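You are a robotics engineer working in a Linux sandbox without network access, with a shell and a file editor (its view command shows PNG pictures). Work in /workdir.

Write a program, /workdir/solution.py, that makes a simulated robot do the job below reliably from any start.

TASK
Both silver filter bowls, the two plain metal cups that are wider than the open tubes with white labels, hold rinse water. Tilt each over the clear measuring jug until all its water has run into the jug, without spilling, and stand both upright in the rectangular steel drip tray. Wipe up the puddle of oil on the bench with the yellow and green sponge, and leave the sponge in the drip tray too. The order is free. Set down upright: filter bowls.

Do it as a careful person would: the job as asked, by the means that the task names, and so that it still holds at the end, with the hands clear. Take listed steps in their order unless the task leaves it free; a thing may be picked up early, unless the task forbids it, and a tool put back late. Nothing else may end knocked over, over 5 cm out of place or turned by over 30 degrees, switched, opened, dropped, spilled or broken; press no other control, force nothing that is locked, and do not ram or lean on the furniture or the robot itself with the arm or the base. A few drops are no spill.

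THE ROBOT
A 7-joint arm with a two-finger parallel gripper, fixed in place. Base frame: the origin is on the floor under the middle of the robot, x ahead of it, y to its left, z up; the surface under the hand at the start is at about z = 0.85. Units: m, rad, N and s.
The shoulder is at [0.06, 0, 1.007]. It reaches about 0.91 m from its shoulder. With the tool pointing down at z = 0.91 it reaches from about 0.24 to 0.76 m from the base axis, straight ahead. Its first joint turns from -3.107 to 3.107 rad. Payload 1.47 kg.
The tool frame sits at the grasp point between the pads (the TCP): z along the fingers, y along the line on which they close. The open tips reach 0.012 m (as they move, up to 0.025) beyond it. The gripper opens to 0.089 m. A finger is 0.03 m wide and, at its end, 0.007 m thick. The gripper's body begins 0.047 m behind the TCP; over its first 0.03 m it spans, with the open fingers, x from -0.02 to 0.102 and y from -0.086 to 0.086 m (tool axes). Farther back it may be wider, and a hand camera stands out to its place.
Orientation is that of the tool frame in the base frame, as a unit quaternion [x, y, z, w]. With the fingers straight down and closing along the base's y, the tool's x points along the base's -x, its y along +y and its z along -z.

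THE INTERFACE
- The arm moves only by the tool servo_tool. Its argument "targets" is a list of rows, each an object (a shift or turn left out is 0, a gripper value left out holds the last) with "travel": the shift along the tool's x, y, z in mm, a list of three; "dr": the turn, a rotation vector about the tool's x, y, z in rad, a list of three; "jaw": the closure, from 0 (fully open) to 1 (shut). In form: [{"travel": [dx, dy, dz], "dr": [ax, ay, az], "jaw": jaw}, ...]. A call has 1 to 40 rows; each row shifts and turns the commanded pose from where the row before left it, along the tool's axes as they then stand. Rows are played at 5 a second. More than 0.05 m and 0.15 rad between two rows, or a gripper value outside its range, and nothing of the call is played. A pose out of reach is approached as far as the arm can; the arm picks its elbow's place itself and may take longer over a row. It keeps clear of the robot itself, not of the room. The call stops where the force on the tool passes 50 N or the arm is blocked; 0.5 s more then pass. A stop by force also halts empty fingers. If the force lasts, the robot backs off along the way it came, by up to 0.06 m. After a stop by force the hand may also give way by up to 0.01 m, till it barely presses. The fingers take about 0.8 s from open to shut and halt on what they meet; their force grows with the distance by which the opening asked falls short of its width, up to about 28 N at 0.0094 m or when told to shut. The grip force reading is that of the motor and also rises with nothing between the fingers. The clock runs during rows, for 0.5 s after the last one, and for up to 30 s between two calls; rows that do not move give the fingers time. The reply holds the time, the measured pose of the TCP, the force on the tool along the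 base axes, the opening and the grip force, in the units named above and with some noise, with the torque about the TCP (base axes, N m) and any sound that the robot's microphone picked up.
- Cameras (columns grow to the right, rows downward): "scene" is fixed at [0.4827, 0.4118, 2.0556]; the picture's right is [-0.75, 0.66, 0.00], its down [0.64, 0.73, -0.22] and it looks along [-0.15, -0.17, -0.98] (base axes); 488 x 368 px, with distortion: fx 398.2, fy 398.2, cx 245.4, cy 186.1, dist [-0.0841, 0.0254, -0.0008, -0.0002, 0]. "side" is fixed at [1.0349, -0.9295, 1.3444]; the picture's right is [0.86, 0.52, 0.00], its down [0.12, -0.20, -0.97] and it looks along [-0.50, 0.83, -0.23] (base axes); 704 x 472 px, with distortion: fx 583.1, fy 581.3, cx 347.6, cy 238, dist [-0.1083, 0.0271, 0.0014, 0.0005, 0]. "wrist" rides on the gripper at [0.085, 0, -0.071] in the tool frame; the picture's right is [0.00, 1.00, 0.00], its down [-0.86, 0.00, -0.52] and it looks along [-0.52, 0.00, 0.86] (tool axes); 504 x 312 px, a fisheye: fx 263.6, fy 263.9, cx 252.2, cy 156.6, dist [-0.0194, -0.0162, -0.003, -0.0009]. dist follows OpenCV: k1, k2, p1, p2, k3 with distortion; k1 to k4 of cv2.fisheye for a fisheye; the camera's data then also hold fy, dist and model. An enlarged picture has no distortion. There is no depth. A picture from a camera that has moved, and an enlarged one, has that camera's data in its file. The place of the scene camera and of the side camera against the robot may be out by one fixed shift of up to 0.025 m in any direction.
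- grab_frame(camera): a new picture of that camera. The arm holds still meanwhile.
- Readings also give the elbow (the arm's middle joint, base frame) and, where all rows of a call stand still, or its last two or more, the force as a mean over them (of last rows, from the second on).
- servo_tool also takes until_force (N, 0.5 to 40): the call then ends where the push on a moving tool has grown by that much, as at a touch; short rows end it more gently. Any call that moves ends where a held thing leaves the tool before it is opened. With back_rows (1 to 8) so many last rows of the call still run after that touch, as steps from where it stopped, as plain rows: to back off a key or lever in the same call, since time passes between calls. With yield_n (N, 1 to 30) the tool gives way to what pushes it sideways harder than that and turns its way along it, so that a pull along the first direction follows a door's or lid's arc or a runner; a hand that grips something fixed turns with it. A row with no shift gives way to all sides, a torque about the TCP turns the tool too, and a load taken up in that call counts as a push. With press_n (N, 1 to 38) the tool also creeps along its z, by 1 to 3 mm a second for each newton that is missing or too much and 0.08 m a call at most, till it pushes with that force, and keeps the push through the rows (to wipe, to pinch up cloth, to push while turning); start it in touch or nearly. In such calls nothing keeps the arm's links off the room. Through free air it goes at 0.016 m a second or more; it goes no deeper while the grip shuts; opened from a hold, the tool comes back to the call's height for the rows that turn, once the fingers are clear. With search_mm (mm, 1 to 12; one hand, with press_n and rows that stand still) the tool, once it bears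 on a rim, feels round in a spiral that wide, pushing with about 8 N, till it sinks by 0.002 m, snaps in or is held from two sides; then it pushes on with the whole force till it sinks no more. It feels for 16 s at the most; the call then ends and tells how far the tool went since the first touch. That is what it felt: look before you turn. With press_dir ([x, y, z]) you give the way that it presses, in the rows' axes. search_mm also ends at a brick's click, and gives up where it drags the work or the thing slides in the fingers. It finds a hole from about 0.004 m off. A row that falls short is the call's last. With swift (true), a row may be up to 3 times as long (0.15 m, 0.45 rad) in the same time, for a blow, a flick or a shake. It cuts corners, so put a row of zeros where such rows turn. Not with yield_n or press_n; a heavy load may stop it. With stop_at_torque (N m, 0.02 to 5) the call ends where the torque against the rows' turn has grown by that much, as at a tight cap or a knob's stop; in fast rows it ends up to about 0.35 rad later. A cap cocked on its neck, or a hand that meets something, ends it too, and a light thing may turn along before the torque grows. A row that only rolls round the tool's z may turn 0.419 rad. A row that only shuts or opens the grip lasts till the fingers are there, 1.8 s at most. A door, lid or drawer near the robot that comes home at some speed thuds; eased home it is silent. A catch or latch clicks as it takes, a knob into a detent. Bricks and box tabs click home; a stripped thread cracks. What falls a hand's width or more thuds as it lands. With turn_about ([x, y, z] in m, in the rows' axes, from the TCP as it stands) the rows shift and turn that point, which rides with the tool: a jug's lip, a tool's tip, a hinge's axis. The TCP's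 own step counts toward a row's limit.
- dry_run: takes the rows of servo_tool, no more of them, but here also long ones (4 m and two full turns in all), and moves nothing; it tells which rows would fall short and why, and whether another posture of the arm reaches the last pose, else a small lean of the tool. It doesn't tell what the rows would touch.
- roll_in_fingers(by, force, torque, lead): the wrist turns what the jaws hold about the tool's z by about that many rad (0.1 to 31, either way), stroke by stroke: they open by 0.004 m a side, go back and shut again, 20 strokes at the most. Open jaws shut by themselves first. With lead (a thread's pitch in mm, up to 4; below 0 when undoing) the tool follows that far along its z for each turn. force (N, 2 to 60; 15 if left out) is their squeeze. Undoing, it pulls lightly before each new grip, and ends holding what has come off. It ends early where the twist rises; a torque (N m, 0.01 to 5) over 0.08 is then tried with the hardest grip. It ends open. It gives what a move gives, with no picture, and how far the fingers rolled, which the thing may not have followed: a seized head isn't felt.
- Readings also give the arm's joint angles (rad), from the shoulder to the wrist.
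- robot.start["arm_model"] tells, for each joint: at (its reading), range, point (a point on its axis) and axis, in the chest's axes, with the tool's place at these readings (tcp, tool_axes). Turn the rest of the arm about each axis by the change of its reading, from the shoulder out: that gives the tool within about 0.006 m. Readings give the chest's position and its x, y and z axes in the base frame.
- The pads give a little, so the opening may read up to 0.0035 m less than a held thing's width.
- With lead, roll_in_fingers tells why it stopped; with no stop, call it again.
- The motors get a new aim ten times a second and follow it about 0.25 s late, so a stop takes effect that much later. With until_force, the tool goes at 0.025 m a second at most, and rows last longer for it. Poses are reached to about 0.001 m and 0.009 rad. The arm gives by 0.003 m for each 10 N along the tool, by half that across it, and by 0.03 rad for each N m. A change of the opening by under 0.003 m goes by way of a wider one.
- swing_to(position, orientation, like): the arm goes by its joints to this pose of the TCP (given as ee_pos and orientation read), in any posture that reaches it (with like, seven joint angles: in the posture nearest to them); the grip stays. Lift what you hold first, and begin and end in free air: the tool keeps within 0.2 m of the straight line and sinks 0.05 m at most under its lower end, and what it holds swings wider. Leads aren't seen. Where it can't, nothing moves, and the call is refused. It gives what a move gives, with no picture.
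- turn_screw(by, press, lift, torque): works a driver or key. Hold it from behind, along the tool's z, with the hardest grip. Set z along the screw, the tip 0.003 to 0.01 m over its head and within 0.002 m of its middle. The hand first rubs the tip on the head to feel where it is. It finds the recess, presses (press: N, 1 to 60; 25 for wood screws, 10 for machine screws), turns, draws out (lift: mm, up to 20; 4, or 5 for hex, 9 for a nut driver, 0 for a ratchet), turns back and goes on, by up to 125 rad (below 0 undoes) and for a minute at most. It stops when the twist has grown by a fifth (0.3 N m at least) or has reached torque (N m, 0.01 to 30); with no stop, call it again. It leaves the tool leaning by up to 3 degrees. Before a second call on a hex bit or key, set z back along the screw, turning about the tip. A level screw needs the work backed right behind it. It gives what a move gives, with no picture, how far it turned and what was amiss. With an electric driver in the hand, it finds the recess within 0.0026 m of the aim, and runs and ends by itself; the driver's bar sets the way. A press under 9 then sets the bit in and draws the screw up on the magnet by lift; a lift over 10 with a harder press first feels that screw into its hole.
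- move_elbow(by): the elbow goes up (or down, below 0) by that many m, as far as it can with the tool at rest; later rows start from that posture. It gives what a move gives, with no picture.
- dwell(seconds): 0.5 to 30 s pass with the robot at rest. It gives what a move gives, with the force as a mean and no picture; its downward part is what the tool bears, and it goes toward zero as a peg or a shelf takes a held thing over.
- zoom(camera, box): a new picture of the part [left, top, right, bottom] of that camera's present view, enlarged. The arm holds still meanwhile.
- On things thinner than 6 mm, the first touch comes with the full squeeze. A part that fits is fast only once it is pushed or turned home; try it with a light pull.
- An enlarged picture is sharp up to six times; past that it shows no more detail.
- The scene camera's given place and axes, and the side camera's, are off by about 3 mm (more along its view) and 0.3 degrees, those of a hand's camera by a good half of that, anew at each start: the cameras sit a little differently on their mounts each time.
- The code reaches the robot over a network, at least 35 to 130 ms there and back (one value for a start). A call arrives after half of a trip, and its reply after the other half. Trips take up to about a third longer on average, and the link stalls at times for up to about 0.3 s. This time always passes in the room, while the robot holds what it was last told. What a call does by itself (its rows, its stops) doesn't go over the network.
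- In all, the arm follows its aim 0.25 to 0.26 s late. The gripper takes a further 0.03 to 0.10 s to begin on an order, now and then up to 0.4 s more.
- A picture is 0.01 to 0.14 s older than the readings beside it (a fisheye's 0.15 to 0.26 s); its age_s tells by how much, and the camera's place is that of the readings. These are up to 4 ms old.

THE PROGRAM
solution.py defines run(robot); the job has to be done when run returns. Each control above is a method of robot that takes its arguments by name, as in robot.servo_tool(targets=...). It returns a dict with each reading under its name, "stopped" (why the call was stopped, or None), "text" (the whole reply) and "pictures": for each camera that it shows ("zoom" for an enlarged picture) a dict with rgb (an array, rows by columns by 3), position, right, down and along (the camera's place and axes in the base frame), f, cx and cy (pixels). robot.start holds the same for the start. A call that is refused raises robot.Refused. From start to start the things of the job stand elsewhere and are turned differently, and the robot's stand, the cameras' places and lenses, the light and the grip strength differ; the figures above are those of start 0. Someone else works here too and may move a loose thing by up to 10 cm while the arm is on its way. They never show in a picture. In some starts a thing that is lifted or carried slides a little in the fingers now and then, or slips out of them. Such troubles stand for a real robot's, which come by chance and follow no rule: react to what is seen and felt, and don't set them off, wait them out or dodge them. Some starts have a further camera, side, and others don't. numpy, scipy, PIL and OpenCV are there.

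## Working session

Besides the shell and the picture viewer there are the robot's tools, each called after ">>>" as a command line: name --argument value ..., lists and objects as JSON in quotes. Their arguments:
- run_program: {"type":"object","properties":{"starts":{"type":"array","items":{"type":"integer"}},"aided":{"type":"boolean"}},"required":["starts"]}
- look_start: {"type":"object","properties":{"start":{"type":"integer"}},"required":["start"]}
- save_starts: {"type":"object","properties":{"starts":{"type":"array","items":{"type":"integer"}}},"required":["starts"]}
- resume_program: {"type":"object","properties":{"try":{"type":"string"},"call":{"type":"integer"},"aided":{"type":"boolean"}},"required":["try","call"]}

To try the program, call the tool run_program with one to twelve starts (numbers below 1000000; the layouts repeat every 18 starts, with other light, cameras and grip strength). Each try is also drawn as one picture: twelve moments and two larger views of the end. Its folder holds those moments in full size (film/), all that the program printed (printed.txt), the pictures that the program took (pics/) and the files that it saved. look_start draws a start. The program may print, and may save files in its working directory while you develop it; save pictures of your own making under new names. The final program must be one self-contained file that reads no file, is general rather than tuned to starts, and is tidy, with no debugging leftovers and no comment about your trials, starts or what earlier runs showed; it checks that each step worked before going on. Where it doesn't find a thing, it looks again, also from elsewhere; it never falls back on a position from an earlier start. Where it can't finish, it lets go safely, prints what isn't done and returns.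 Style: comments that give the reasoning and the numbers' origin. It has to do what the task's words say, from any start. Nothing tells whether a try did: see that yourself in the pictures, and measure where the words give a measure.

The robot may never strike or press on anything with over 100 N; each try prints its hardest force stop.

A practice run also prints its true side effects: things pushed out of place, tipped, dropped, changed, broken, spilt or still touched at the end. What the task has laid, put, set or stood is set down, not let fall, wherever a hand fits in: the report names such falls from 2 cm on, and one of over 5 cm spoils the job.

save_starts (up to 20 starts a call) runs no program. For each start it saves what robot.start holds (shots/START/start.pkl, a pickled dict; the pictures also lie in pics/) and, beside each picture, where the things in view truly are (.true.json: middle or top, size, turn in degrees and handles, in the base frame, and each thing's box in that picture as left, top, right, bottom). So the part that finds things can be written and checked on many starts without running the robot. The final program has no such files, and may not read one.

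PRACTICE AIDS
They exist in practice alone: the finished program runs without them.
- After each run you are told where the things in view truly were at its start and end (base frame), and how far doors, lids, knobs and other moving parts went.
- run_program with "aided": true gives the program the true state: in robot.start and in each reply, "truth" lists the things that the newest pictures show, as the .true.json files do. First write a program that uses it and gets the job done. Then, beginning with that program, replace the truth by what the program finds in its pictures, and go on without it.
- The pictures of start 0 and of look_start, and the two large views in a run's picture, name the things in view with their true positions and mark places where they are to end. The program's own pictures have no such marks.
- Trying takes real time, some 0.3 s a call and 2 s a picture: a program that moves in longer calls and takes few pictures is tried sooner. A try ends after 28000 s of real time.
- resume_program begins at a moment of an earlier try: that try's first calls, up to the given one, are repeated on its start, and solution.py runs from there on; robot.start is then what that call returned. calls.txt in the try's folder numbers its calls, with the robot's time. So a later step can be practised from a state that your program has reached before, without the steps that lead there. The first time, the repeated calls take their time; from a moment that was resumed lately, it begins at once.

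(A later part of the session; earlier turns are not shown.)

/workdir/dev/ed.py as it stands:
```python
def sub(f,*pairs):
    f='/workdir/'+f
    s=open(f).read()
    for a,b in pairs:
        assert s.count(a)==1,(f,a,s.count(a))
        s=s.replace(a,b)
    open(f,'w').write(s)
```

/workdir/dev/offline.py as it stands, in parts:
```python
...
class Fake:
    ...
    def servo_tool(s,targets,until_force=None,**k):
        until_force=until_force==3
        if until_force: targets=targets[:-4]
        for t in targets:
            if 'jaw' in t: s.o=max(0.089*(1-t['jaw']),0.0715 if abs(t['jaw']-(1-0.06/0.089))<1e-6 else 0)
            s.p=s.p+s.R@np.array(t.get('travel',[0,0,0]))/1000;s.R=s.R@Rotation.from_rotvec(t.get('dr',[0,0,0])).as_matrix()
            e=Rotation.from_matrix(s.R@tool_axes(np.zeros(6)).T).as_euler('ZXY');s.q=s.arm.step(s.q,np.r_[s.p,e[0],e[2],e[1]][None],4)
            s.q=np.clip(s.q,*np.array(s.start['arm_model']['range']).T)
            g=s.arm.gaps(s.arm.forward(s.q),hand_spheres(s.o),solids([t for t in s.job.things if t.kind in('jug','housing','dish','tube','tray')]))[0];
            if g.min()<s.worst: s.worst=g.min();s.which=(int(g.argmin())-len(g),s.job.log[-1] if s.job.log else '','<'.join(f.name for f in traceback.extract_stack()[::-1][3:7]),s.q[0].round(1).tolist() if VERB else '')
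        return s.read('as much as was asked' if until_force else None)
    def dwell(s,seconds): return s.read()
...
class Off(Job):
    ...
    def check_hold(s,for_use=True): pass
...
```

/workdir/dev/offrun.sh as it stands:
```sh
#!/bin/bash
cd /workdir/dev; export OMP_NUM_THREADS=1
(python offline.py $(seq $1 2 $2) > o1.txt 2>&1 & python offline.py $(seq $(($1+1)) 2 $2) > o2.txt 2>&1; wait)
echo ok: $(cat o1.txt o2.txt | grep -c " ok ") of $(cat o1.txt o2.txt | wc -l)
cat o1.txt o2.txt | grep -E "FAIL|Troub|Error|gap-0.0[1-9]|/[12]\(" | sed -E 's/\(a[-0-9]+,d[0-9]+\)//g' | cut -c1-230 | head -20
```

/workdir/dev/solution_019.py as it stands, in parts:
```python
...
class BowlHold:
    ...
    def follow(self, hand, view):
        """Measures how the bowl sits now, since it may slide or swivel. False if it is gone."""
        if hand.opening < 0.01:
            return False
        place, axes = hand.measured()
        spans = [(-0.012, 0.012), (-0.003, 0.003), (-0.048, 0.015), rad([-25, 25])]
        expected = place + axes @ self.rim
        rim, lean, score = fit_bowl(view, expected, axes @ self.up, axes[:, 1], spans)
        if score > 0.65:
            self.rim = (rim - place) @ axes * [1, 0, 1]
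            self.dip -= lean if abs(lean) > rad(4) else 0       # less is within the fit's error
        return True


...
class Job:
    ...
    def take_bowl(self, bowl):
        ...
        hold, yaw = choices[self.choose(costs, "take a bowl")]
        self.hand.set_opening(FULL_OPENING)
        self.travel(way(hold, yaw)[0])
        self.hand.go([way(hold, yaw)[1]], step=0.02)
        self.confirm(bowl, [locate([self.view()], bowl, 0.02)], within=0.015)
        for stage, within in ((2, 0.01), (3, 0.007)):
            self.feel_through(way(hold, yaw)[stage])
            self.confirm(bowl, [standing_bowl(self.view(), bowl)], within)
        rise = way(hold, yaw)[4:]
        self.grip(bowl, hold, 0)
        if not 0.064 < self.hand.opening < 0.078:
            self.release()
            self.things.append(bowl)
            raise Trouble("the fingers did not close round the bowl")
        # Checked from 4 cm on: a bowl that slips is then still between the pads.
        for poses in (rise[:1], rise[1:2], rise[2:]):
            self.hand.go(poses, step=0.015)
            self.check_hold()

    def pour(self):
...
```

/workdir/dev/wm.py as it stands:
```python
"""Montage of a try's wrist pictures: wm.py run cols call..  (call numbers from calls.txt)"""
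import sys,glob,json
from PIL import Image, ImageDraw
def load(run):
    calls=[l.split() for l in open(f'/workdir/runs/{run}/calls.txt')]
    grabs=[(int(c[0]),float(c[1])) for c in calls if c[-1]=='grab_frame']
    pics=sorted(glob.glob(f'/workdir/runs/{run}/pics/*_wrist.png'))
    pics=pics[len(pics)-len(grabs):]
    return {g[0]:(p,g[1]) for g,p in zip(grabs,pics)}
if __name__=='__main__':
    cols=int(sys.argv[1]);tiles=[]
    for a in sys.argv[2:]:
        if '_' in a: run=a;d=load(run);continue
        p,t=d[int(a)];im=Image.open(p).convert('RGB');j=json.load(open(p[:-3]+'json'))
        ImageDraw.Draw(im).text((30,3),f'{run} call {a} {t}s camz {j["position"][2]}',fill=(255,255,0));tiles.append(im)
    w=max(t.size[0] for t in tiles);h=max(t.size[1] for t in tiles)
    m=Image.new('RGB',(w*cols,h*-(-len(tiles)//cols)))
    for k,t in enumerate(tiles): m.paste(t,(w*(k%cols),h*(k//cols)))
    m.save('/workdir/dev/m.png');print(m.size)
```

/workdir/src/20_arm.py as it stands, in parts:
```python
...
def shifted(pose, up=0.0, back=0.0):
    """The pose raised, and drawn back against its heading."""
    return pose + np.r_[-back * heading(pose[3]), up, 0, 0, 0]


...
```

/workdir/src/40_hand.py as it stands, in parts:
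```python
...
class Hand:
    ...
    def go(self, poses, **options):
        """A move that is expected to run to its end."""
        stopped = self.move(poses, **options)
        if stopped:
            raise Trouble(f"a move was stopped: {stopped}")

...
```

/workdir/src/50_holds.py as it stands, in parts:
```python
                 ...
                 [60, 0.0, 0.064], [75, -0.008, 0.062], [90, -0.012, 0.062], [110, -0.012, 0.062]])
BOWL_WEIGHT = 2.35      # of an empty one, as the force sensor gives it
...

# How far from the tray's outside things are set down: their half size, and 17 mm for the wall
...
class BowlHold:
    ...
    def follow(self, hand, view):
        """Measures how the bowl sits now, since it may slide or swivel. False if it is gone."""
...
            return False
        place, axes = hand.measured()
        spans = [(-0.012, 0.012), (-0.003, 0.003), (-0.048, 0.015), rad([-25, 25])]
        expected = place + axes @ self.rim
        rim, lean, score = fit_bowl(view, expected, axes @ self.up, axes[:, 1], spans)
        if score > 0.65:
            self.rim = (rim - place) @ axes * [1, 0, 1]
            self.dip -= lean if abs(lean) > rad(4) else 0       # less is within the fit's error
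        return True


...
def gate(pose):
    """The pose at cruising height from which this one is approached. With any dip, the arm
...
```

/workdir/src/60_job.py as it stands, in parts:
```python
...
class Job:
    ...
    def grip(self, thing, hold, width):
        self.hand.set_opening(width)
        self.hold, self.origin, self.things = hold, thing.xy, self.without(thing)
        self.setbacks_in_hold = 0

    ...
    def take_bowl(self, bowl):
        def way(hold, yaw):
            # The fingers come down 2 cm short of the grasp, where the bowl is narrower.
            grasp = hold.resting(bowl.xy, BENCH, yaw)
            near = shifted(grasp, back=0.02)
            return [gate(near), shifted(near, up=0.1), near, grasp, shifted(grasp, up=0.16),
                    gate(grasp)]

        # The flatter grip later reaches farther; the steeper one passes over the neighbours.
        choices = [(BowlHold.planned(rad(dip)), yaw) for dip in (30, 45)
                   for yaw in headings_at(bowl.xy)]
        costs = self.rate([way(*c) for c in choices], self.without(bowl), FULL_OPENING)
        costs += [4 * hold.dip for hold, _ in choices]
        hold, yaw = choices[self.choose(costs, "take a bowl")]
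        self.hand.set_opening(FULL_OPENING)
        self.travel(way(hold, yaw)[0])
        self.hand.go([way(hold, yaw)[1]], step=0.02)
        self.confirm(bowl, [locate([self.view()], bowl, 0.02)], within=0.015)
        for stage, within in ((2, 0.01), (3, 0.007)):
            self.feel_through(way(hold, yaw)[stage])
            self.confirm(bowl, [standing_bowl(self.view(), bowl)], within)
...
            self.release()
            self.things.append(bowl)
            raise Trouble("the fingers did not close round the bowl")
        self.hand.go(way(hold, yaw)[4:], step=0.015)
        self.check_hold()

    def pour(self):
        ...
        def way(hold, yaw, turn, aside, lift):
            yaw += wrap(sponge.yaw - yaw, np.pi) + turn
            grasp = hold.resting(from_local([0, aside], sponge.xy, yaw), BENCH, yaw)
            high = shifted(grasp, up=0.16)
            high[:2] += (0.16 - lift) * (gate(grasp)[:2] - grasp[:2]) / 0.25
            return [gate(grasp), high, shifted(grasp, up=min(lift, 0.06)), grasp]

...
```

```bash
cd /workdir && python - <<'EOF'
import sys; sys.path.insert(0,'dev')
from ed import sub
sub('src/50_holds.py',
('''BOWL_WEIGHT = 2.35      # of an empty one, as the force sensor gives it
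''','''BOWL_WEIGHT = 2.35      # of an empty one, as the force sensor gives it
# 12 mm under the bowl's width gives the full squeeze. Told to shut, fingers that lose the bowl
# would go on, catch its rim and shove it aside.
BOWL_GRIP = 0.06
'''),
('''        if hand.opening < 0.01:
''','''        if hand.opening < BOWL_GRIP + 0.004:
'''))
sub('src/60_job.py',
('''            return [gate(near), shifted(near, up=0.1), near,
                    *(shifted(grasp, up) for up in (0, 0.04, 0.08, 0.16)), gate(grasp)]
''','''            return [gate(near), shifted(near, up=0.1), near, grasp, shifted(grasp, up=0.16),
                    gate(grasp)]
'''),
('''        rise = way(hold, yaw)[4:]
        self.grip(bowl, hold, 0)
        if not 0.064 < self.hand.opening < 0.078:
''','''        self.grip(bowl, hold, BOWL_GRIP)
        if abs(self.hand.opening - 0.071) > 0.007:      # the body's width, less the pads' give
'''),
('''        # Checked from 4 cm on: a bowl that slips is then still between the pads.
        for poses in (rise[:1], rise[1:2], rise[2:]):
            self.hand.go(poses, step=0.015)
            self.check_hold()
''','''        self.hand.go(way(hold, yaw)[4:], step=0.015)
        self.check_hold()
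'''))
sub('dev/offline.py',("0.0715 if t['jaw']==1 else 0","0.0715 if abs(t['jaw']-(1-0.06/0.089))<1e-6 else 0"))
EOF
python dev/build.py && timeout 550 dev/offrun.sh 0 17
```

```text
unused: []
1408 lines
ok: 18 of 18
```

```bash
cd /workdir && python dev/build.py dev/aided.py
```

```text
unused: []
1483 lines
```

>>> run_program --starts '[85,89,72,58,66]' --aided true

```text
start 85: the program ran to its end; ended at 528 s after 323 calls; force stops 0; side effects: none; picture: runs/028_start85/film.png
truly, at the start (base frame, m): filter bowl middle [0.411, 0.238, 0.91], turned -175.0 degrees; measuring jug middle [0.484, 0.041, 0.922], turned -22.0 degrees; drip tray top [0.75, -0.191, 0.854], turned -42.0 degrees; filter bowl middle [0.254, 0.347, 0.91], turned 21.0 degrees; sponge middle [0.474, 0.361, 0.866]
truly, at the end (base frame, m): filter bowl middle [0.805, -0.176, 0.914], turned -25.0 degrees; measuring jug middle [0.484, 0.041, 0.922], turned -22.0 degrees; drip tray top [0.75, -0.191, 0.854], turned -42.0 degrees; filter bowl middle [0.79, -0.279, 0.914], turned -105.0 degrees; sponge middle [0.705, -0.165, 0.87]; drip tray middle [0.75, -0.191, 0.875], turned -42.0 degrees
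truly, parts that move: tare key slides from 0 (shut) to 2 (open) mm: -0 at the start, -0 to -0 on the way, -0 at the end; sander trigger turns from 0 (shut) to 6 (open) degrees: -0 at the start, -0 to -0 on the way, -0 at the end; ultrasonic bath power button slides from 0 (shut) to 2 (open) mm: -0 at the start, -0 to -0 on the way, -0 at the end; ultrasonic bath timer knob turns from 0 (shut) to 270 (open) degrees: 0 at the start, 0 to 0 on the way, 0 at the end
done

start 89: the program ran to its end; ended at 514 s after 338 calls; force stops 0; side effects: none; picture: runs/028_start89/film.png
truly, at the start (base frame, m): filter bowl middle [0.303, 0.142, 0.91], turned 149.0 degrees; measuring jug middle [0.456, 0.06, 0.922], turned -49.0 degrees; drip tray top [0.674, -0.102, 0.854], turned 134.0 degrees; filter bowl middle [0.159, 0.424, 0.91], turned 152.0 degrees; sponge middle [0.403, 0.431, 0.866]
truly, at the end (base frame, m): filter bowl middle [0.695, -0.196, 0.914], turned 139.0 degrees; measuring jug middle [0.456, 0.06, 0.922], turned -49.0 degrees; drip tray top [0.674, -0.102, 0.854], turned 134.0 degrees; filter bowl middle [0.643, -0.006, 0.914], turned 59.0 degrees; sponge middle [0.66, -0.109, 0.87]; drip tray middle [0.674, -0.102, 0.875], turned 134.0 degrees
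truly, parts that move: tare key slides from 0 (shut) to 2 (open) mm: -0 at the start, -0 to -0 on the way, -0 at the end; ultrasonic bath power button slides from 0 (shut) to 2 (open) mm: -0 at the start, -0 to -0 on the way, -0 at the end; ultrasonic bath timer knob turns from 0 (shut) to 270 (open) degrees: 0 at the start, 0 to 0 on the way, 0 at the end
done

start 72: the program ran to its end; ended at 631 s after 409 calls; force stops 0; side effects: none; picture: runs/028_start72/film.png
truly, at the start (base frame, m): filter bowl middle [0.285, 0.412, 0.91], turned 42.0 degrees; measuring jug middle [0.354, 0.184, 0.922], turned 48.0 degrees; drip tray top [0.578, -0.066, 0.854], turned 45.0 degrees; filter bowl middle [0.073, 0.368, 0.91], turned -14.0 degrees; sponge middle [0.52, 0.481, 0.866]
truly, at the end (base frame, m): filter bowl middle [0.555, -0.163, 0.914], turned 168.0 degrees; measuring jug middle [0.354, 0.184, 0.922], turned 48.0 degrees; drip tray top [0.578, -0.066, 0.854], turned 45.0 degrees; filter bowl middle [0.677, -0.039, 0.914], turned 177.0 degrees; sponge middle [0.568, -0.056, 0.87]; drip tray middle [0.578, -0.066, 0.875], turned 45.0 degrees
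truly, parts that move: tare key slides from 0 (shut) to 2 (open) mm: -0 at the start, -0 to -0 on the way, -0 at the end; ultrasonic bath power button slides from 0 (shut) to 2 (open) mm: -0 at the start, -0 to -0 on the way, -0 at the end; ultrasonic bath timer knob turns from 0 (shut) to 270 (open) degrees: 0 at the start, 0 to 0 on the way, 0 at the end
done

start 58: the program ran to its end; ended at 520 s after 333 calls; force stops 0; side effects: none; picture: runs/028_start58/film.png
truly, at the start (base frame, m): filter bowl middle [0.303, 0.116, 0.91], turned -51.0 degrees; measuring jug middle [0.559, 0.007, 0.922], turned 17.0 degrees; drip tray top [0.719, -0.245, 0.854], turned -43.0 degrees; filter bowl middle [0.182, 0.42, 0.91], turned 47.0 degrees; sponge middle [0.524, 0.461, 0.866]
truly, at the end (base frame, m): filter bowl middle [0.745, -0.34, 0.914], turned -45.0 degrees; measuring jug middle [0.559, 0.007, 0.922], turned 17.0 degrees; drip tray top [0.719, -0.245, 0.854], turned -43.0 degrees; filter bowl middle [0.682, -0.157, 0.914], turned -123.0 degrees; sponge middle [0.688, -0.24, 0.87]; drip tray middle [0.719, -0.245, 0.875], turned -43.0 degrees
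truly, parts that move: tare key slides from 0 (shut) to 2 (open) mm: -0 at the start, -0 to -0 on the way, -0 at the end; ultrasonic bath timer knob turns from 0 (shut) to 270 (open) degrees: 0 at the start, 0 to 0 on the way, 0 at the end; ultrasonic bath power button slides from 0 (shut) to 2 (open) mm: -0 at the start, -0 to -0 on the way, -0 at the end
done

start 66: the program ran to its end; ended at 577 s after 382 calls; force stops 0; side effects: none; picture: runs/028_start66/film.png
truly, at the start (base frame, m): filter bowl middle [0.274, 0.313, 0.91], turned 4.0 degrees; measuring jug middle [0.541, 0.102, 0.922], turned 45.0 degrees; drip tray top [0.699, -0.123, 0.854], turned 126.0 degrees; filter bowl middle [0.387, 0.113, 0.91], turned 50.0 degrees; sponge middle [0.324, 0.491, 0.866]
truly, at the end (base frame, m): filter bowl middle [0.684, -0.025, 0.914], turned -99.0 degrees; measuring jug middle [0.523, 0.191, 0.922], turned 46.0 degrees; drip tray top [0.699, -0.123, 0.854], turned 126.0 degrees; filter bowl middle [0.782, -0.164, 0.914], turned 64.0 degrees; sponge middle [0.688, -0.13, 0.87]; drip tray middle [0.699, -0.123, 0.875], turned 126.0 degrees
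truly, parts that move: tare key slides from 0 (shut) to 2 (open) mm: -0 at the start, -0 to -0 on the way, -0 at the end; ultrasonic bath power button slides from 0 (shut) to 2 (open) mm: -0 at the start, -0 to -0 on the way, -0 at the end; ultrasonic bath timer knob turns from 0 (shut) to 270 (open) degrees: 0 at the start, 0 to 0 on the way, 0 at the end
done
```

```bash
cd /workdir && python dev/build.py >/dev/null; for s in 85 89 72 58 66; do echo "== $s"; grep -h -B3 -A2 "Trouble\|^#" runs/028_start$s/out.txt | cut -c1-190; grep -h "hold .* fit" runs/028_start$s/out.txt | awk '{print substr($3,1,4),$5,$7}' | tr '\n' ';'; echo; done; grep -n "survey\|jug" runs/028_start66/out.txt | cut -c1-170
```

```text
== 85
take g28.1 rim28;pour g28.1 rim27;pour g28.6 rim29;pour g28.1 rim29;set_ g28.0 rim27;touc g27.8 rim28;take g28.0 rim33;pour g28.1 rim32;pour g27.6 rim33;pour g27.6 rim33;set_ g27.9 rim20;touc g27.4 rim22;
== 89
take g22.4 rim25;pour g23.3 rim27;pour g22.6 rim26;pour g22.4 rim26;set_ g22.9 rim28;touc g22.5 rim27;take g22.7 rim28;pour g22.8 rim28;pour g23.0 rim26;pour g22.5 rim28;set_ g22.8 rim27;touc g22.9 rim27;
== 72
 confirm 254 bowl 1.15 shift 3/e1
 confirm 257 bowl 1.14 shift 1/e1
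 hold 261 take_bowl o0.0734 g25.6 fit1.32 rim-1 dip30 e[0 0 2 0]
Trouble: the bowl has slid down in the fingers
 hold 263 recover o0.0734 g25.4 fit1.35 rim-1 dip30 e[0 0 2 0]
 hold 265 touch_down o0.0734 g26.1 fit1.35 rim-1 dip30 e[0 0 2 0]
take g25.5 rim30;pour g25.5 rim30;pour g25.7 rim30;pour g26.0 rim30;set_ g25.6 rim26;touc g25.9 rim27;take g25.6 rim-1;reco g25.4 rim-1;touc g26.1 rim-1;take g25.5 rim27;pour g26.1 rim27;pour g25.6 rim27;pour g25.8 rim27;set_ g25.4 rim26;touc g26.3 rim27;
== 58
take g23.7 rim27;pour g24.0 rim27;pour g24.0 rim27;pour g24.0 rim26;set_ g23.9 rim27;touc g23.9 rim27;take g23.6 rim26;pour g23.7 rim26;pour g23.5 rim23;pour g24.2 rim24;set_ g24.0 rim24;touc g24.1 rim25;
== 66
 hold 184 pour o0.0713 g27.6 fit0.87 rim25 dip30 e[ 1  0 -2  1]
 hold 187 pour o0.0713 g28.7 fit0.91 rim25 dip30 e[ 1 -1 -1  0]
 confirm 187 jug 1.26 shift 90/e4/a1
Trouble: the jug is 0.090 m from where it was
 hold 190 recover o0.0713 g27.8 fit1.23 rim26 dip30 e[ 1  0 -1  1]
survey 233 10 tra0.95/e1/a0 hou0.91/e1 dis0.64/e1 jug0.62/e2/a1 spo0.98/e3/a-2 bow0.00/e3 tubes 3 oil 0
take g28.2 rim24;pour g27.6 rim25;pour g28.7 rim25;reco g27.8 rim26;pour g28.0 rim24;pour g27.9 rim25;pour g27.7 rim25;set_ g27.7 rim22;touc g27.8 rim19;take g28.1 rim28;pour g27.9 rim29;pour g27.5 rim30;pour g27.9 rim30;set_ g27.9 rim30;touc g27.9 rim29;
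1:survey 69 13 tra0.95/e1/a0 hou0.95/e1 dis0.65/e7 bow0.67/e4 bow0.64/e3 jug0.72/e3/a0 spo0.94/e1/a3 tubes 3 oil 1118
12:survey 158 10 tra0.94/e1/a-1 hou0.96/e1 dis0.66/e7 bow0.64/e3 bow0.64/e3 jug0.71/e3/a0 spo0.99/e2/a-2 tubes 3 oil 0
21: confirm 187 jug 1.26 shift 90/e4/a1
22:Trouble: the jug is 0.090 m from where it was
24:survey 233 10 tra0.95/e1/a0 hou0.91/e1 dis0.64/e1 jug0.62/e2/a1 spo0.98/e3/a-2 bow0.00/e3 tubes 3 oil 0
28: confirm 243 jug 0.99 shift 2/e4/a1
33:survey 301 10 tra0.92/e1/a0 hou0.95/e1 dis0.65/e6 bow0.71/e2 bow0.64/e4 jug0.71/e2/a1 spo0.98/e3/a0 tubes 3 oil 0
42: confirm 325 jug 1.04 shift 0/e2/a1
47:survey 382 10 tra0.82/e1/a0 hou0.95/e1 dis0.62/e5 bow0.73/e2 bow0.65/e2 jug0.70/e2/a1 spo0.98/e2/a-2 tubes 3 oil 0
```

```bash
cd /workdir && python dev/build.py && cp solution.py dev/solution_029.py && grep -c -i "truth\|pickle\|open(" solution.py; md5sum solution.py
```

```text
unused: []
1408 lines
0
aed5b6254c20f8f7a7a63821d53bc05e  solution.py
```

>>> run_program --starts '[90,91,92,93,94,95,96,97,98]'

```text
start 90: the program ran to its end; ended at 518 s after 342 calls; force stops 0; side effects: none; picture: runs/029_start90/film.png
truly, at the start (base frame, m): filter bowl middle [0.285, 0.412, 0.91], turned 42.0 degrees; measuring jug middle [0.354, 0.184, 0.922], turned 48.0 degrees; drip tray top [0.578, -0.066, 0.854], turned 45.0 degrees; filter bowl middle [0.073, 0.368, 0.91], turned -14.0 degrees; sponge middle [0.52, 0.481, 0.866]; drip tray middle [0.578, -0.066, 0.875], turned 45.0 degrees
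truly, at the end (base frame, m): filter bowl middle [0.546, -0.163, 0.914], turned -54.0 degrees; measuring jug middle [0.354, 0.184, 0.922], turned 48.0 degrees; drip tray top [0.578, -0.066, 0.854], turned 45.0 degrees; filter bowl middle [0.669, -0.042, 0.914], turned 178.0 degrees; sponge middle [0.565, -0.062, 0.87]; drip tray middle [0.578, -0.066, 0.875], turned 45.0 degrees
truly, parts that move: tare key slides from 0 (shut) to 2 (open) mm: -0 at the start, -0 to -0 on the way, -0 at the end; ultrasonic bath power button slides from 0 (shut) to 2 (open) mm: -0 at the start, -0 to -0 on the way, -0 at the end; ultrasonic bath timer knob turns from 0 (shut) to 270 (open) degrees: 0 at the start, 0 to 0 on the way, 0 at the end
The job is done.

start 91: the program ran to its end; ended at 538 s after 356 calls; force stops 0; side effects: none; picture: runs/029_start91/film.png
truly, at the start (base frame, m): filter bowl middle [0.328, 0.194, 0.91], turned -54.0 degrees; measuring jug middle [0.531, 0.048, 0.922], turned -154.0 degrees; drip tray top [0.723, -0.181, 0.854], turned 141.0 degrees; filter bowl middle [0.233, 0.312, 0.91], turned -54.0 degrees; sponge middle [0.462, 0.488, 0.866]
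truly, at the end (base frame, m): filter bowl middle [0.761, -0.267, 0.914], turned 129.0 degrees; measuring jug middle [0.531, 0.048, 0.922], turned -154.0 degrees; drip tray top [0.723, -0.181, 0.854], turned 141.0 degrees; filter bowl middle [0.684, -0.091, 0.914], turned -168.0 degrees; sponge middle [0.699, -0.176, 0.87]; drip tray middle [0.723, -0.181, 0.875], turned 141.0 degrees
truly, parts that move: tare key slides from 0 (shut) to 2 (open) mm: -0 at the start, -0 to -0 on the way, -0 at the end; ultrasonic bath power button slides from 0 (shut) to 2 (open) mm: -0 at the start, -0 to -0 on the way, -0 at the end; ultrasonic bath timer knob turns from 0 (shut) to 270 (open) degrees: 0 at the start, 0 to 0 on the way, 0 at the end
The job is done.

start 92: the program ran to its end; ended at 521 s after 350 calls; force stops 0; side effects: none; picture: runs/029_start92/film.png
truly, at the start (base frame, m): filter bowl middle [0.438, 0.179, 0.91], turned 115.0 degrees; measuring jug middle [0.505, 0.067, 0.922], turned 45.0 degrees; drip tray top [0.668, -0.14, 0.854], turned -67.0 degrees; filter bowl middle [0.325, 0.246, 0.91], turned 161.0 degrees; sponge middle [0.318, 0.419, 0.866]
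truly, at the end (base frame, m): filter bowl middle [0.658, -0.238, 0.914], turned 158.0 degrees; measuring jug middle [0.505, 0.067, 0.922], turned 45.0 degrees; drip tray top [0.668, -0.14, 0.854], turned -67.0 degrees; filter bowl middle [0.59, -0.078, 0.914], turned -86.0 degrees; sponge middle [0.7, -0.123, 0.87]; drip tray middle [0.668, -0.14, 0.875], turned -67.0 degrees
truly, parts that move: tare key slides from 0 (shut) to 2 (open) mm: -0 at the start, -0 to -0 on the way, -0 at the end; ultrasonic bath power button slides from 0 (shut) to 2 (open) mm: -0 at the start, -0 to -0 on the way, -0 at the end; ultrasonic bath timer knob turns from 0 (shut) to 270 (open) degrees: 0 at the start, 0 to 0 on the way, 0 at the end
The job is done.

start 93: the program ran to its end; ended at 526 s after 346 calls; force stops 0; side effects: none; picture: runs/029_start93/film.png
truly, at the start (base frame, m): filter bowl middle [0.406, 0.225, 0.91], turned 138.0 degrees; measuring jug middle [0.45, 0.04, 0.922], turned 23.0 degrees; drip tray top [0.665, -0.113, 0.854], turned -45.0 degrees; filter bowl middle [0.232, 0.344, 0.91], turned 42.0 degrees; sponge middle [0.258, 0.465, 0.866]
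truly, at the end (base frame, m): filter bowl middle [0.692, -0.21, 0.914], turned 35.0 degrees; measuring jug middle [0.45, 0.04, 0.922], turned 23.0 degrees; drip tray top [0.665, -0.113, 0.854], turned -45.0 degrees; filter bowl middle [0.717, -0.101, 0.914], turned 178.0 degrees; sponge middle [0.618, -0.085, 0.87]; drip tray middle [0.665, -0.113, 0.875], turned -45.0 degrees
truly, parts that move: tare key slides from 0 (shut) to 2 (open) mm: -0 at the start, -0 to -0 on the way, -0 at the end; ultrasonic bath power button slides from 0 (shut) to 2 (open) mm: -0 at the start, -0 to -0 on the way, -0 at the end; ultrasonic bath timer knob turns from 0 (shut) to 270 (open) degrees: 0 at the start, 0 to 0 on the way, 0 at the end
The job is done.

start 94: the program ran to its end; ended at 548 s after 357 calls; force stops 0; side effects: none; picture: runs/029_start94/film.png
truly, at the start (base frame, m): filter bowl middle [0.303, 0.116, 0.91], turned -51.0 degrees; measuring jug middle [0.559, 0.007, 0.922], turned 17.0 degrees; drip tray top [0.719, -0.245, 0.854], turned -43.0 degrees; filter bowl middle [0.182, 0.42, 0.91], turned 47.0 degrees; sponge middle [0.524, 0.461, 0.866]
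truly, at the end (base frame, m): filter bowl middle [0.748, -0.336, 0.914], turned -44.0 degrees; measuring jug middle [0.559, 0.007, 0.922], turned 17.0 degrees; drip tray top [0.719, -0.245, 0.854], turned -43.0 degrees; filter bowl middle [0.685, -0.152, 0.914], turned -121.0 degrees; sponge middle [0.691, -0.234, 0.87]; drip tray middle [0.719, -0.245, 0.875], turned -43.0 degrees
truly, parts that move: tare key slides from 0 (shut) to 2 (open) mm: -0 at the start, -0 to -0 on the way, -0 at the end; ultrasonic bath power button slides from 0 (shut) to 2 (open) mm: -0 at the start, -0 to -0 on the way, -0 at the end; ultrasonic bath timer knob turns from 0 (shut) to 270 (open) degrees: 0 at the start, 0 to 0 on the way, 0 at the end
The job is done.

start 95: the program ran to its end; ended at 639 s after 419 calls; force stops 0; side effects: none; picture: runs/029_start95/film.png
truly, at the start (base frame, m): filter bowl middle [0.254, 0.219, 0.91], turned -89.0 degrees; measuring jug middle [0.443, 0.029, 0.922], turned 44.0 degrees; drip tray top [0.695, -0.261, 0.854], turned 120.0 degrees; filter bowl middle [0.138, 0.303, 0.91], turned -28.0 degrees; sponge middle [0.587, 0.309, 0.866]
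truly, at the end (base frame, m): filter bowl middle [0.782, -0.314, 0.914], turned 124.0 degrees; measuring jug middle [0.443, 0.029, 0.922], turned 44.0 degrees; drip tray top [0.695, -0.261, 0.854], turned 120.0 degrees; filter bowl middle [0.611, -0.209, 0.914], turned 84.0 degrees; sponge middle [0.681, -0.266, 0.87]; drip tray middle [0.695, -0.261, 0.875], turned 120.0 degrees; metal sleeve middle [0.796, -0.032, 0.905], turned -33.0 degrees
truly, parts that move: tare key slides from 0 (shut) to 2 (open) mm: -0 at the start, -0 to -0 on the way, -0 at the end; ultrasonic bath timer knob turns from 0 (shut) to 270 (open) degrees: 0 at the start, 0 to 0 on the way, 0 at the end; sander trigger turns from 0 (shut) to 6 (open) degrees: -0 at the start, -0 to -0 on the way, -0 at the end
Trouble: the bowl has slid down in the fingers
The job is done.

start 96: the program ran to its end; ended at 764 s after 513 calls; force stops 0; side effects: none; picture: runs/029_start96/film.png
truly, at the start (base frame, m): filter bowl middle [0.414, 0.123, 0.91], turned -161.0 degrees; measuring jug middle [0.557, -0.022, 0.922], turned 61.0 degrees; drip tray top [0.754, -0.214, 0.854], turned -134.0 degrees; filter bowl middle [0.331, 0.308, 0.91], turned 23.0 degrees; sponge middle [0.53, 0.406, 0.866]; nut middle [0.426, 0.482, 0.868], turned -5.0 degrees
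truly, at the end (base frame, m): filter bowl middle [0.724, -0.302, 0.914], turned -116.0 degrees; measuring jug middle [0.557, -0.022, 0.922], turned 61.0 degrees; drip tray top [0.754, -0.214, 0.854], turned -134.0 degrees; filter bowl middle [0.656, -0.241, 0.914], turned -122.0 degrees; sponge middle [0.761, -0.188, 0.87]; drip tray middle [0.754, -0.214, 0.875], turned -134.0 degrees; metal sleeve middle [0.866, -0.032, 0.905], turned -33.0 degrees
truly, parts that move: tare key slides from 0 (shut) to 2 (open) mm: -0 at the start, -0 to -0 on the way, -0 at the end; ultrasonic bath power button slides from 0 (shut) to 2 (open) mm: -0 at the start, -0 to -0 on the way, -0 at the end; ultrasonic bath timer knob turns from 0 (shut) to 270 (open) degrees: 0 at the start, 0 to 0 on the way, 0 at the end
Trouble: the jug is 0.109 m from where it was
Not done: both bowls emptied and standing in the tray.

start 97: the program ran to its end; ended at 576 s after 404 calls; force stops 0; side effects: bowl tipped; spilled 134 ml or g; jug was pushed out of place; bowl was dropped, not set down; something was spilt; filter bowl was let fall 5 cm into its place; picture: runs/029_start97/film.png
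truly, at the start (base frame, m): filter bowl middle [0.376, 0.12, 0.91], turned -25.0 degrees; measuring jug middle [0.541, 0.032, 0.922], turned 45.0 degrees; drip tray top [0.755, -0.225, 0.854], turned 155.0 degrees; filter bowl middle [0.269, 0.269, 0.91], turned -174.0 degrees; sponge middle [0.541, 0.411, 0.866]
truly, at the end (base frame, m): filter bowl middle [0.423, 0.058, 0.886], turned 47.0 degrees; measuring jug middle [0.598, -0.007, 0.922], turned 70.0 degrees; drip tray top [0.755, -0.225, 0.854], turned 155.0 degrees; filter bowl middle [0.789, -0.29, 0.914], turned 38.0 degrees; sponge middle [0.726, -0.221, 0.87]; filter housing middle [0.771, 0.156, 0.995], turned -41.0 degrees; metal sleeve middle [0.866, -0.031, 0.905], turned -33.0 degrees; drip tray middle [0.755, -0.225, 0.875], turned 155.0 degrees
truly, parts that move: tare key slides from 0 (shut) to 2 (open) mm: -0 at the start, -0 to -0 on the way, -0 at the end; ultrasonic bath timer knob turns from 0 (shut) to 270 (open) degrees: 0 at the start, 0 to 0 on the way, 0 at the end; ultrasonic bath power button slides from 0 (shut) to 2 (open) mm: -0 at the start, -0 to -0 on the way, -0 at the end
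Trouble: a move was stopped: stopped in row 10: the held thing left the tool; the commanded pose is now the measured one
Trouble: the bowl has left the hand
Not done: both bowls emptied and standing in the tray.

start 98: the program ran to its end; ended at 515 s after 343 calls; force stops 0; side effects: none; picture: runs/029_start98/film.png
truly, at the start (base frame, m): filter bowl middle [0.382, 0.154, 0.91], turned -77.0 degrees; measuring jug middle [0.505, 0.067, 0.922], turned 45.0 degrees; drip tray top [0.666, -0.147, 0.854], turned 141.0 degrees; filter bowl middle [0.259, 0.224, 0.91], turned 59.0 degrees; sponge middle [0.532, 0.475, 0.866]
truly, at the end (base frame, m): filter bowl middle [0.571, -0.128, 0.914], turned -118.0 degrees; measuring jug middle [0.505, 0.067, 0.922], turned 45.0 degrees; drip tray top [0.666, -0.147, 0.854], turned 141.0 degrees; filter bowl middle [0.705, -0.237, 0.914], turned 51.0 degrees; sponge middle [0.674, -0.139, 0.87]; drip tray middle [0.666, -0.147, 0.875], turned 141.0 degrees
truly, parts that move: tare key slides from 0 (shut) to 2 (open) mm: -0 at the start, -0 to -0 on the way, -0 at the end; ultrasonic bath power button slides from 0 (shut) to 2 (open) mm: -0 at the start, -0 to -0 on the way, -0 at the end; ultrasonic bath timer knob turns from 0 (shut) to 270 (open) degrees: 0 at the start, 0 to 0 on the way, 0 at the end
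The job is done.
```

```bash
cd /workdir && python - <<'EOF'
import sys,json;sys.path.insert(0,'dev')
from wm import load
for run in('029_start97','029_start96','029_start95'):
    d=load(run);print(run)
    print(' '.join(f"{n}:{json.load(open(p[:-3]+'json'))['position'][2]:.3f}" for n,(p,t) in d.items() if json.load(open(p[:-3]+'json'))['position'][2]<1.29))
EOF
```

```text
029_start97
47:1.244 53:1.264 66:1.263 82:1.041 87:1.220 91:1.042 103:1.217 106:1.257 113:1.263 128:1.220 131:1.025 187:1.149 190:1.048 193:1.048 198:1.169 276:1.256 282:1.264 296:1.147 299:1.047 302:1.047 306:1.232 311:1.229 314:1.185 320:1.068 324:1.235 327:1.089
029_start96
46:1.242 52:1.265 68:1.265 84:1.041 89:1.220 93:1.041 105:1.217 108:1.257 114:1.264 139:1.220 142:1.026 197:1.149 200:1.048 203:1.049 207:1.236 210:1.232 213:1.186 219:1.066 226:1.235 229:1.093 317:1.148 320:1.048 323:1.048 327:1.234 333:1.232 336:1.184 339:1.231 394:1.233 397:1.185 403:1.065 419:1.234 422:1.090 501:1.245 504:1.264 513:1.264
029_start95
48:1.225 54:1.264 77:1.042 82:1.223 86:1.042 98:1.218 101:1.243 107:1.263 119:1.220 122:1.025 179:1.149 182:1.048 185:1.048 189:1.235 192:1.236 195:1.188 201:1.067 205:1.237 208:1.092 262:1.148 265:1.047 268:1.048 272:1.234 274:1.234 276:1.234 333:1.148 336:1.047 339:1.047 343:1.236 346:1.232 349:1.187 355:1.066 374:1.234 377:1.093
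```

View /workdir/runs/029_start97/film.png

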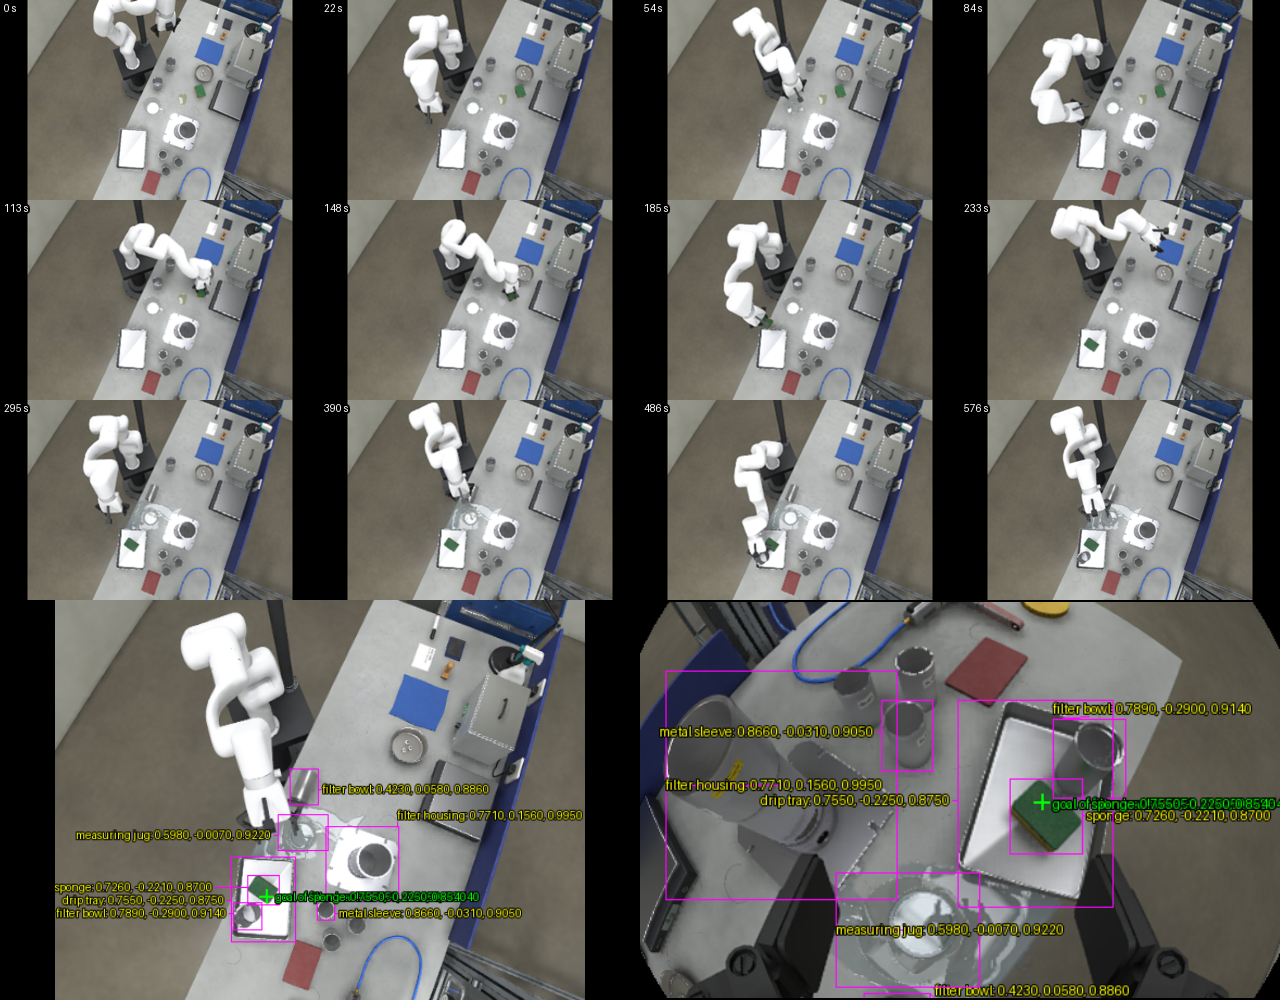

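```bash
cd /workdir && sed -n 190,202p runs/029_start97/calls.txt | tr '\n' ';'; sed -n 200,208p runs/029_start96/calls.txt | tr '\n' ';'; python dev/wm.py 3 029_start97 190 193 198 029_start96 213 336 397; python - <<'EOF'
import sys,json;sys.path.insert(0,'dev')
from wm import load
d=load('029_start97')
for n in(193,198): print(json.load(open(d[n][0][:-3]+'json')))
EOF
```

```text
190 279.1 s grab_frame;191 280.4 s servo_tool;192 281.4 s dwell;193 281.5 s grab_frame;194 282.8 s servo_tool;195 285.3 s servo_tool;196 286.3 s dwell;197 287.4 s dwell;198 287.4 s grab_frame;199 288.6 s servo_tool;200 290.4 s servo_tool;201 292.0 s servo_tool;202 295.4 s swing_to;200 296.7 s grab_frame;201 298.1 s servo_tool;202 299.2 s dwell;203 299.3 s grab_frame;204 300.5 s servo_tool;205 303.9 s servo_tool;206 305.0 s dwell;207 305.1 s grab_frame;208 309.8 s servo_tool;(1512, 624)
{'position': [0.3882, 0.147, 1.0479], 'right': [-0.9177, 0.3974, 0.0013], 'down': [0.347, 0.8031, -0.4845], 'along': [-0.1935, -0.4441, -0.8748], 'f': 263.6, 'cx': 252.2, 'cy': 156.6, 'fy': 263.9, 'dist': [-0.0194, -0.0162, -0.003, -0.0009], 'model': 'fisheye', 'age_s': 0.221}
{'position': [0.3892, 0.1472, 1.1695], 'right': [-0.9176, 0.3976, 0.0015], 'down': [0.3472, 0.803, -0.4844], 'along': [-0.1938, -0.4439, -0.8749], 'f': 263.6, 'cx': 252.2, 'cy': 156.6, 'fy': 263.9, 'dist': [-0.0194, -0.0162, -0.003, -0.0009], 'model': 'fisheye', 'age_s': 0.21}
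```

View /workdir/dev/m.png

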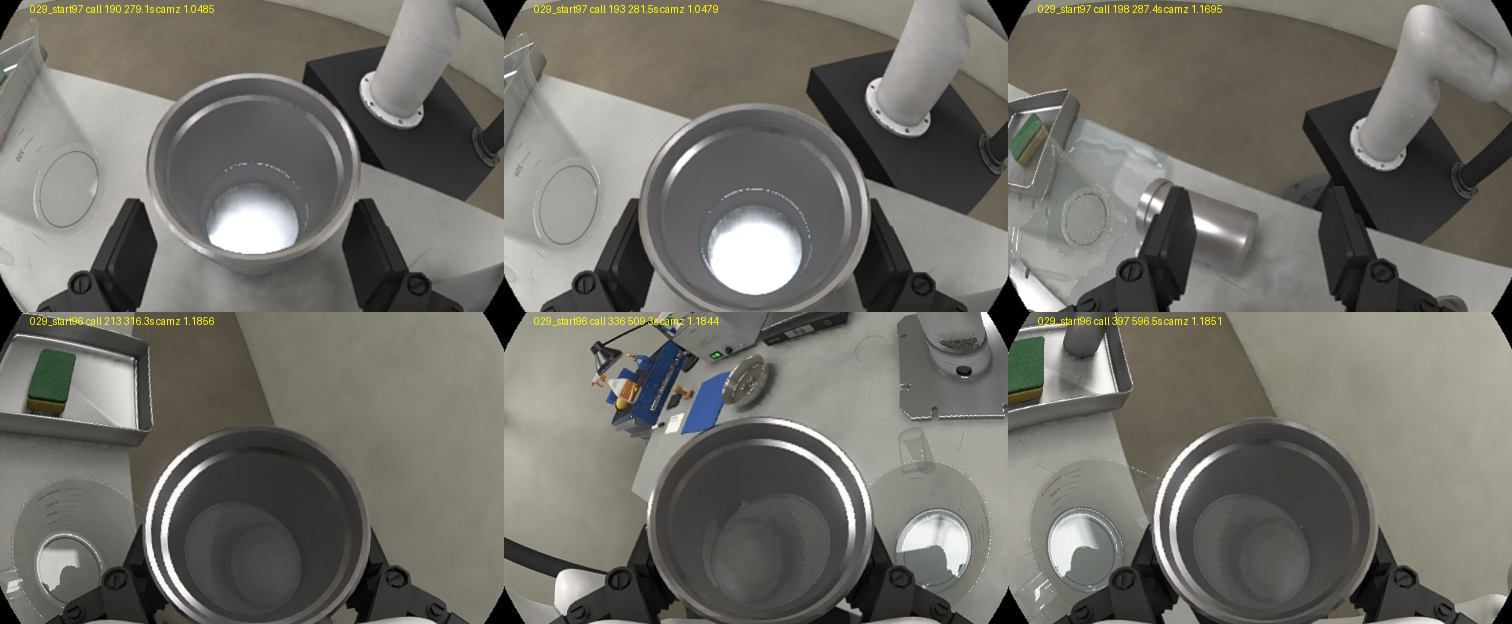

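```bash
cd /workdir && cat > dev/slip2.py <<'EOF'
import numpy as np
from scipy.spatial.transform import Rotation
def run(robot):
    r = robot.start
    R = Rotation.from_quat(r["orientation"]).as_matrix()
    up = R.T @ [0, 0, 1]
    z0 = r["ee_pos"][2]
    def show(tag, r):
        print(tag, r["clock"], "z", round(1000 * (r["ee_pos"][2] - z0), 1), "o", r["opening"], r.get("force")[2], (r["stopped"] or "")[:60], end=" | ")
        return r
    def look():
        g = robot.grab_frame(camera="wrist")
        for t in g["truth"]:
            if t["name"] == "filter bowl" and t["centre"][1] > 0.05:
                print("bowl", t["centre"], "tilt", t["tilt"])
                return t
    def rows(mm, step):
        n = int(np.ceil(abs(mm) / step))
        return [{"travel": (up * mm / n).tolist()} for _ in range(n)]
    def goto(mm, step=10):
        z = robot.dwell(seconds=0.5)["ee_pos"][2]
        return robot.servo_tool(targets=rows(mm - 1000 * (z - z0) + 1e-3, step))
    JAW = 1 - 0.06 / 0.089
    # does the force stop feel a weight that vanishes?
    robot.servo_tool(targets=[{"jaw": JAW}])
    show("take", robot.servo_tool(targets=rows(10, 3), until_force=2)); look()
    show("on", robot.servo_tool(targets=rows(5, 5))); look()
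    rs = rows(30, 5)
    rs[0]["jaw"] = 1 - 0.078 / 0.089
    show("drop", robot.servo_tool(targets=rs, until_force=2)); look()
    robot.servo_tool(targets=[{"jaw": 0}])
    for high in (45, 46, 47, 48, 49, 50):
        goto(high)
        show(f"grip{high}", robot.servo_tool(targets=[{"jaw": JAW}]))
        r = show("lift", robot.servo_tool(targets=rows(100, 15)))
        t = look()
        if t["tilt"] > 30:
            break
        if r["opening"] > 0.064:
            goto(high + 1)
        robot.servo_tool(targets=[{"jaw": 0}])
EOF
cp dev/slip2.py solution.py
```

```text
(no output)
```

>>> resume_program --try "020_start85" --call 278 --aided true

```text
start 85: the program ran to its end; ended at 465 s after 29 calls; force stops 0; side effects: bowl tipped; spilled 136 ml or g; bowl was dropped, not set down; something was spilt; filter bowl was let fall 8 cm into its place; picture: runs/030_start85/film.png
truly, at the start (base frame, m): filter bowl middle [0.411, 0.238, 0.91], turned -175.0 degrees; measuring jug middle [0.484, 0.041, 0.922], turned -22.0 degrees; drip tray top [0.75, -0.191, 0.854], turned -42.0 degrees; filter bowl middle [0.254, 0.347, 0.91], turned 21.0 degrees; sponge middle [0.474, 0.361, 0.866]
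truly, at the end (base frame, m): filter bowl middle [0.801, -0.169, 0.914], turned -19.0 degrees; measuring jug middle [0.484, 0.041, 0.922], turned -22.0 degrees; drip tray top [0.75, -0.191, 0.854], turned -42.0 degrees; filter bowl middle [0.258, 0.267, 0.886], turned 3.0 degrees; sponge middle [0.705, -0.165, 0.87]; nut middle [0.425, 0.482, 0.868], turned -5.0 degrees; nut middle [0.399, 0.509, 0.868], turned -45.0 degrees; steel parts dish middle [0.417, 0.502, 0.871], turned -45.0 degrees; nut middle [0.426, 0.51, 0.868], turned -25.0 degrees; microfibre cloth middle [0.25, 0.644, 0.853], its own corners [[0.101, 0.639, 0.853], [0.249, 0.498, 0.853], [0.392, 0.647, 0.853], [0.244, 0.788, 0.854]], 100% lying open
truly, parts that move: tare key slides from 0 (shut) to 2 (open) mm: -0 at the start, -0 to -0 on the way, -0 at the end; sander trigger turns from 0 (shut) to 6 (open) degrees: -0 at the start, -0 to -0 on the way, -0 at the end; ultrasonic bath power button slides from 0 (shut) to 2 (open) mm: -0 at the start, -0 to -0 on the way, -0 at the end; ultrasonic bath timer knob turns from 0 (shut) to 270 (open) degrees: 0 at the start, 0 to 0 on the way, 0 at the end
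take 436.2 z 0.1 o 0.0719 -0.3 stopped in row 2: the force on the tool changed by as much a | bowl [0.255, 0.348, 0.91] tilt 0
on 437.0 z 4.6 o 0.0719 -3.9  | bowl [0.254, 0.348, 0.915] tilt 0
drop 438.9 z 34.9 o 0.078 -0.2  | bowl [0.254, 0.347, 0.91] tilt 0
grip45 443.2 z 44.8 o 0.072 0.6  | lift 445.2 z 145.6 o 0.072 -3.8  | bowl [0.254, 0.347, 1.011] tilt 0
grip46 453.1 z 46.6 o 0.0719 0.2  | lift 455.0 z 145.8 o 0.0719 -4.9  | bowl [0.254, 0.347, 1.009] tilt 0
grip47 463.3 z 47.3 o 0.0596 0.4  | lift 465.3 z 147.8 o 0.0596 0.3  | bowl [0.258, 0.267, 0.886] tilt 89
```

```bash
cd /workdir && cp dev/solution_029.py solution.py
```

```text
(no output)
```

```bash
cd /workdir && cat > dev/slip3.py <<'EOF'
import numpy as np
from scipy.spatial.transform import Rotation
WIDTH = 0.068
def run(robot):
    r = robot.start
    R = Rotation.from_quat(r["orientation"]).as_matrix()
    up = R.T @ [0, 0, 1]
    p0 = np.array(r["ee_pos"]); z0 = p0[2]
    def show(tag, r):
        print(tag, "z", round(1000 * (r["ee_pos"][2] - z0), 1), "o", r["opening"], "g", r["grip_force"], "F", r.get("force")[2], (r["stopped"] or "")[:40], end=" | ")
        return r
    def look(say=True):
        g = robot.grab_frame(camera="wrist")
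        for t in g["truth"]:
            if t["name"] == "filter bowl" and t["centre"][1] > 0.05:
                if say: print(t["centre"], "tilt", t["tilt"])
                return t
    def rows(v, step):
        n = max(1, int(np.ceil(np.linalg.norm(v) / step)))
        return [{"travel": (np.array(v) / n).tolist()} for _ in range(n)]
    b0 = np.array(look(False)["centre"])
    def goto(mm, b):
        p = np.array(robot.dwell(seconds=0.5)["ee_pos"])
        goal = p0 + np.r_[(b - b0)[:2], mm / 1000]
        return robot.servo_tool(targets=rows(1000 * R.T @ (goal - p), 10) + [{}])
    JAW = 1 - WIDTH / 0.089
    # is a weight that vanishes and comes back felt?
    show("grip", robot.servo_tool(targets=[{"jaw": JAW}]))
    show("on", robot.servo_tool(targets=rows(up * 5, 5))); look()
    rs = rows(up * 30, 3)
    rs[1]["jaw"] = 1 - 0.076 / 0.089
    rs[4]["jaw"] = JAW
    show("again", robot.servo_tool(targets=rs, until_force=2)); t = look()
    z = robot.dwell(seconds=0.5)["ee_pos"][2]
    robot.servo_tool(targets=rows(-up * 1000 * (t["centre"][2] - 0.9105), 5))
    robot.servo_tool(targets=[{"jaw": 0}])
    b = np.array(look()["centre"])
    for high in (45, 46, 46.5, 47, 47.5, 48, 48.5, 49, 50, 51):
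        goto(high, b)
        show(f"grip{high}", robot.servo_tool(targets=[{"jaw": JAW}]))
        r = show("lift", robot.servo_tool(targets=rows(up * 100, 15)))
        t = look()
        if t["tilt"] > 30:
            break
        if t["centre"][2] > 0.92:
            robot.servo_tool(targets=rows(-up * 1000 * (t["centre"][2] - 0.9105), 10) + [{}])
        robot.servo_tool(targets=[{"jaw": 0}])
        b = np.array(look(False)["centre"])
EOF
cp dev/slip3.py solution.py
```

```text
(no output)
```

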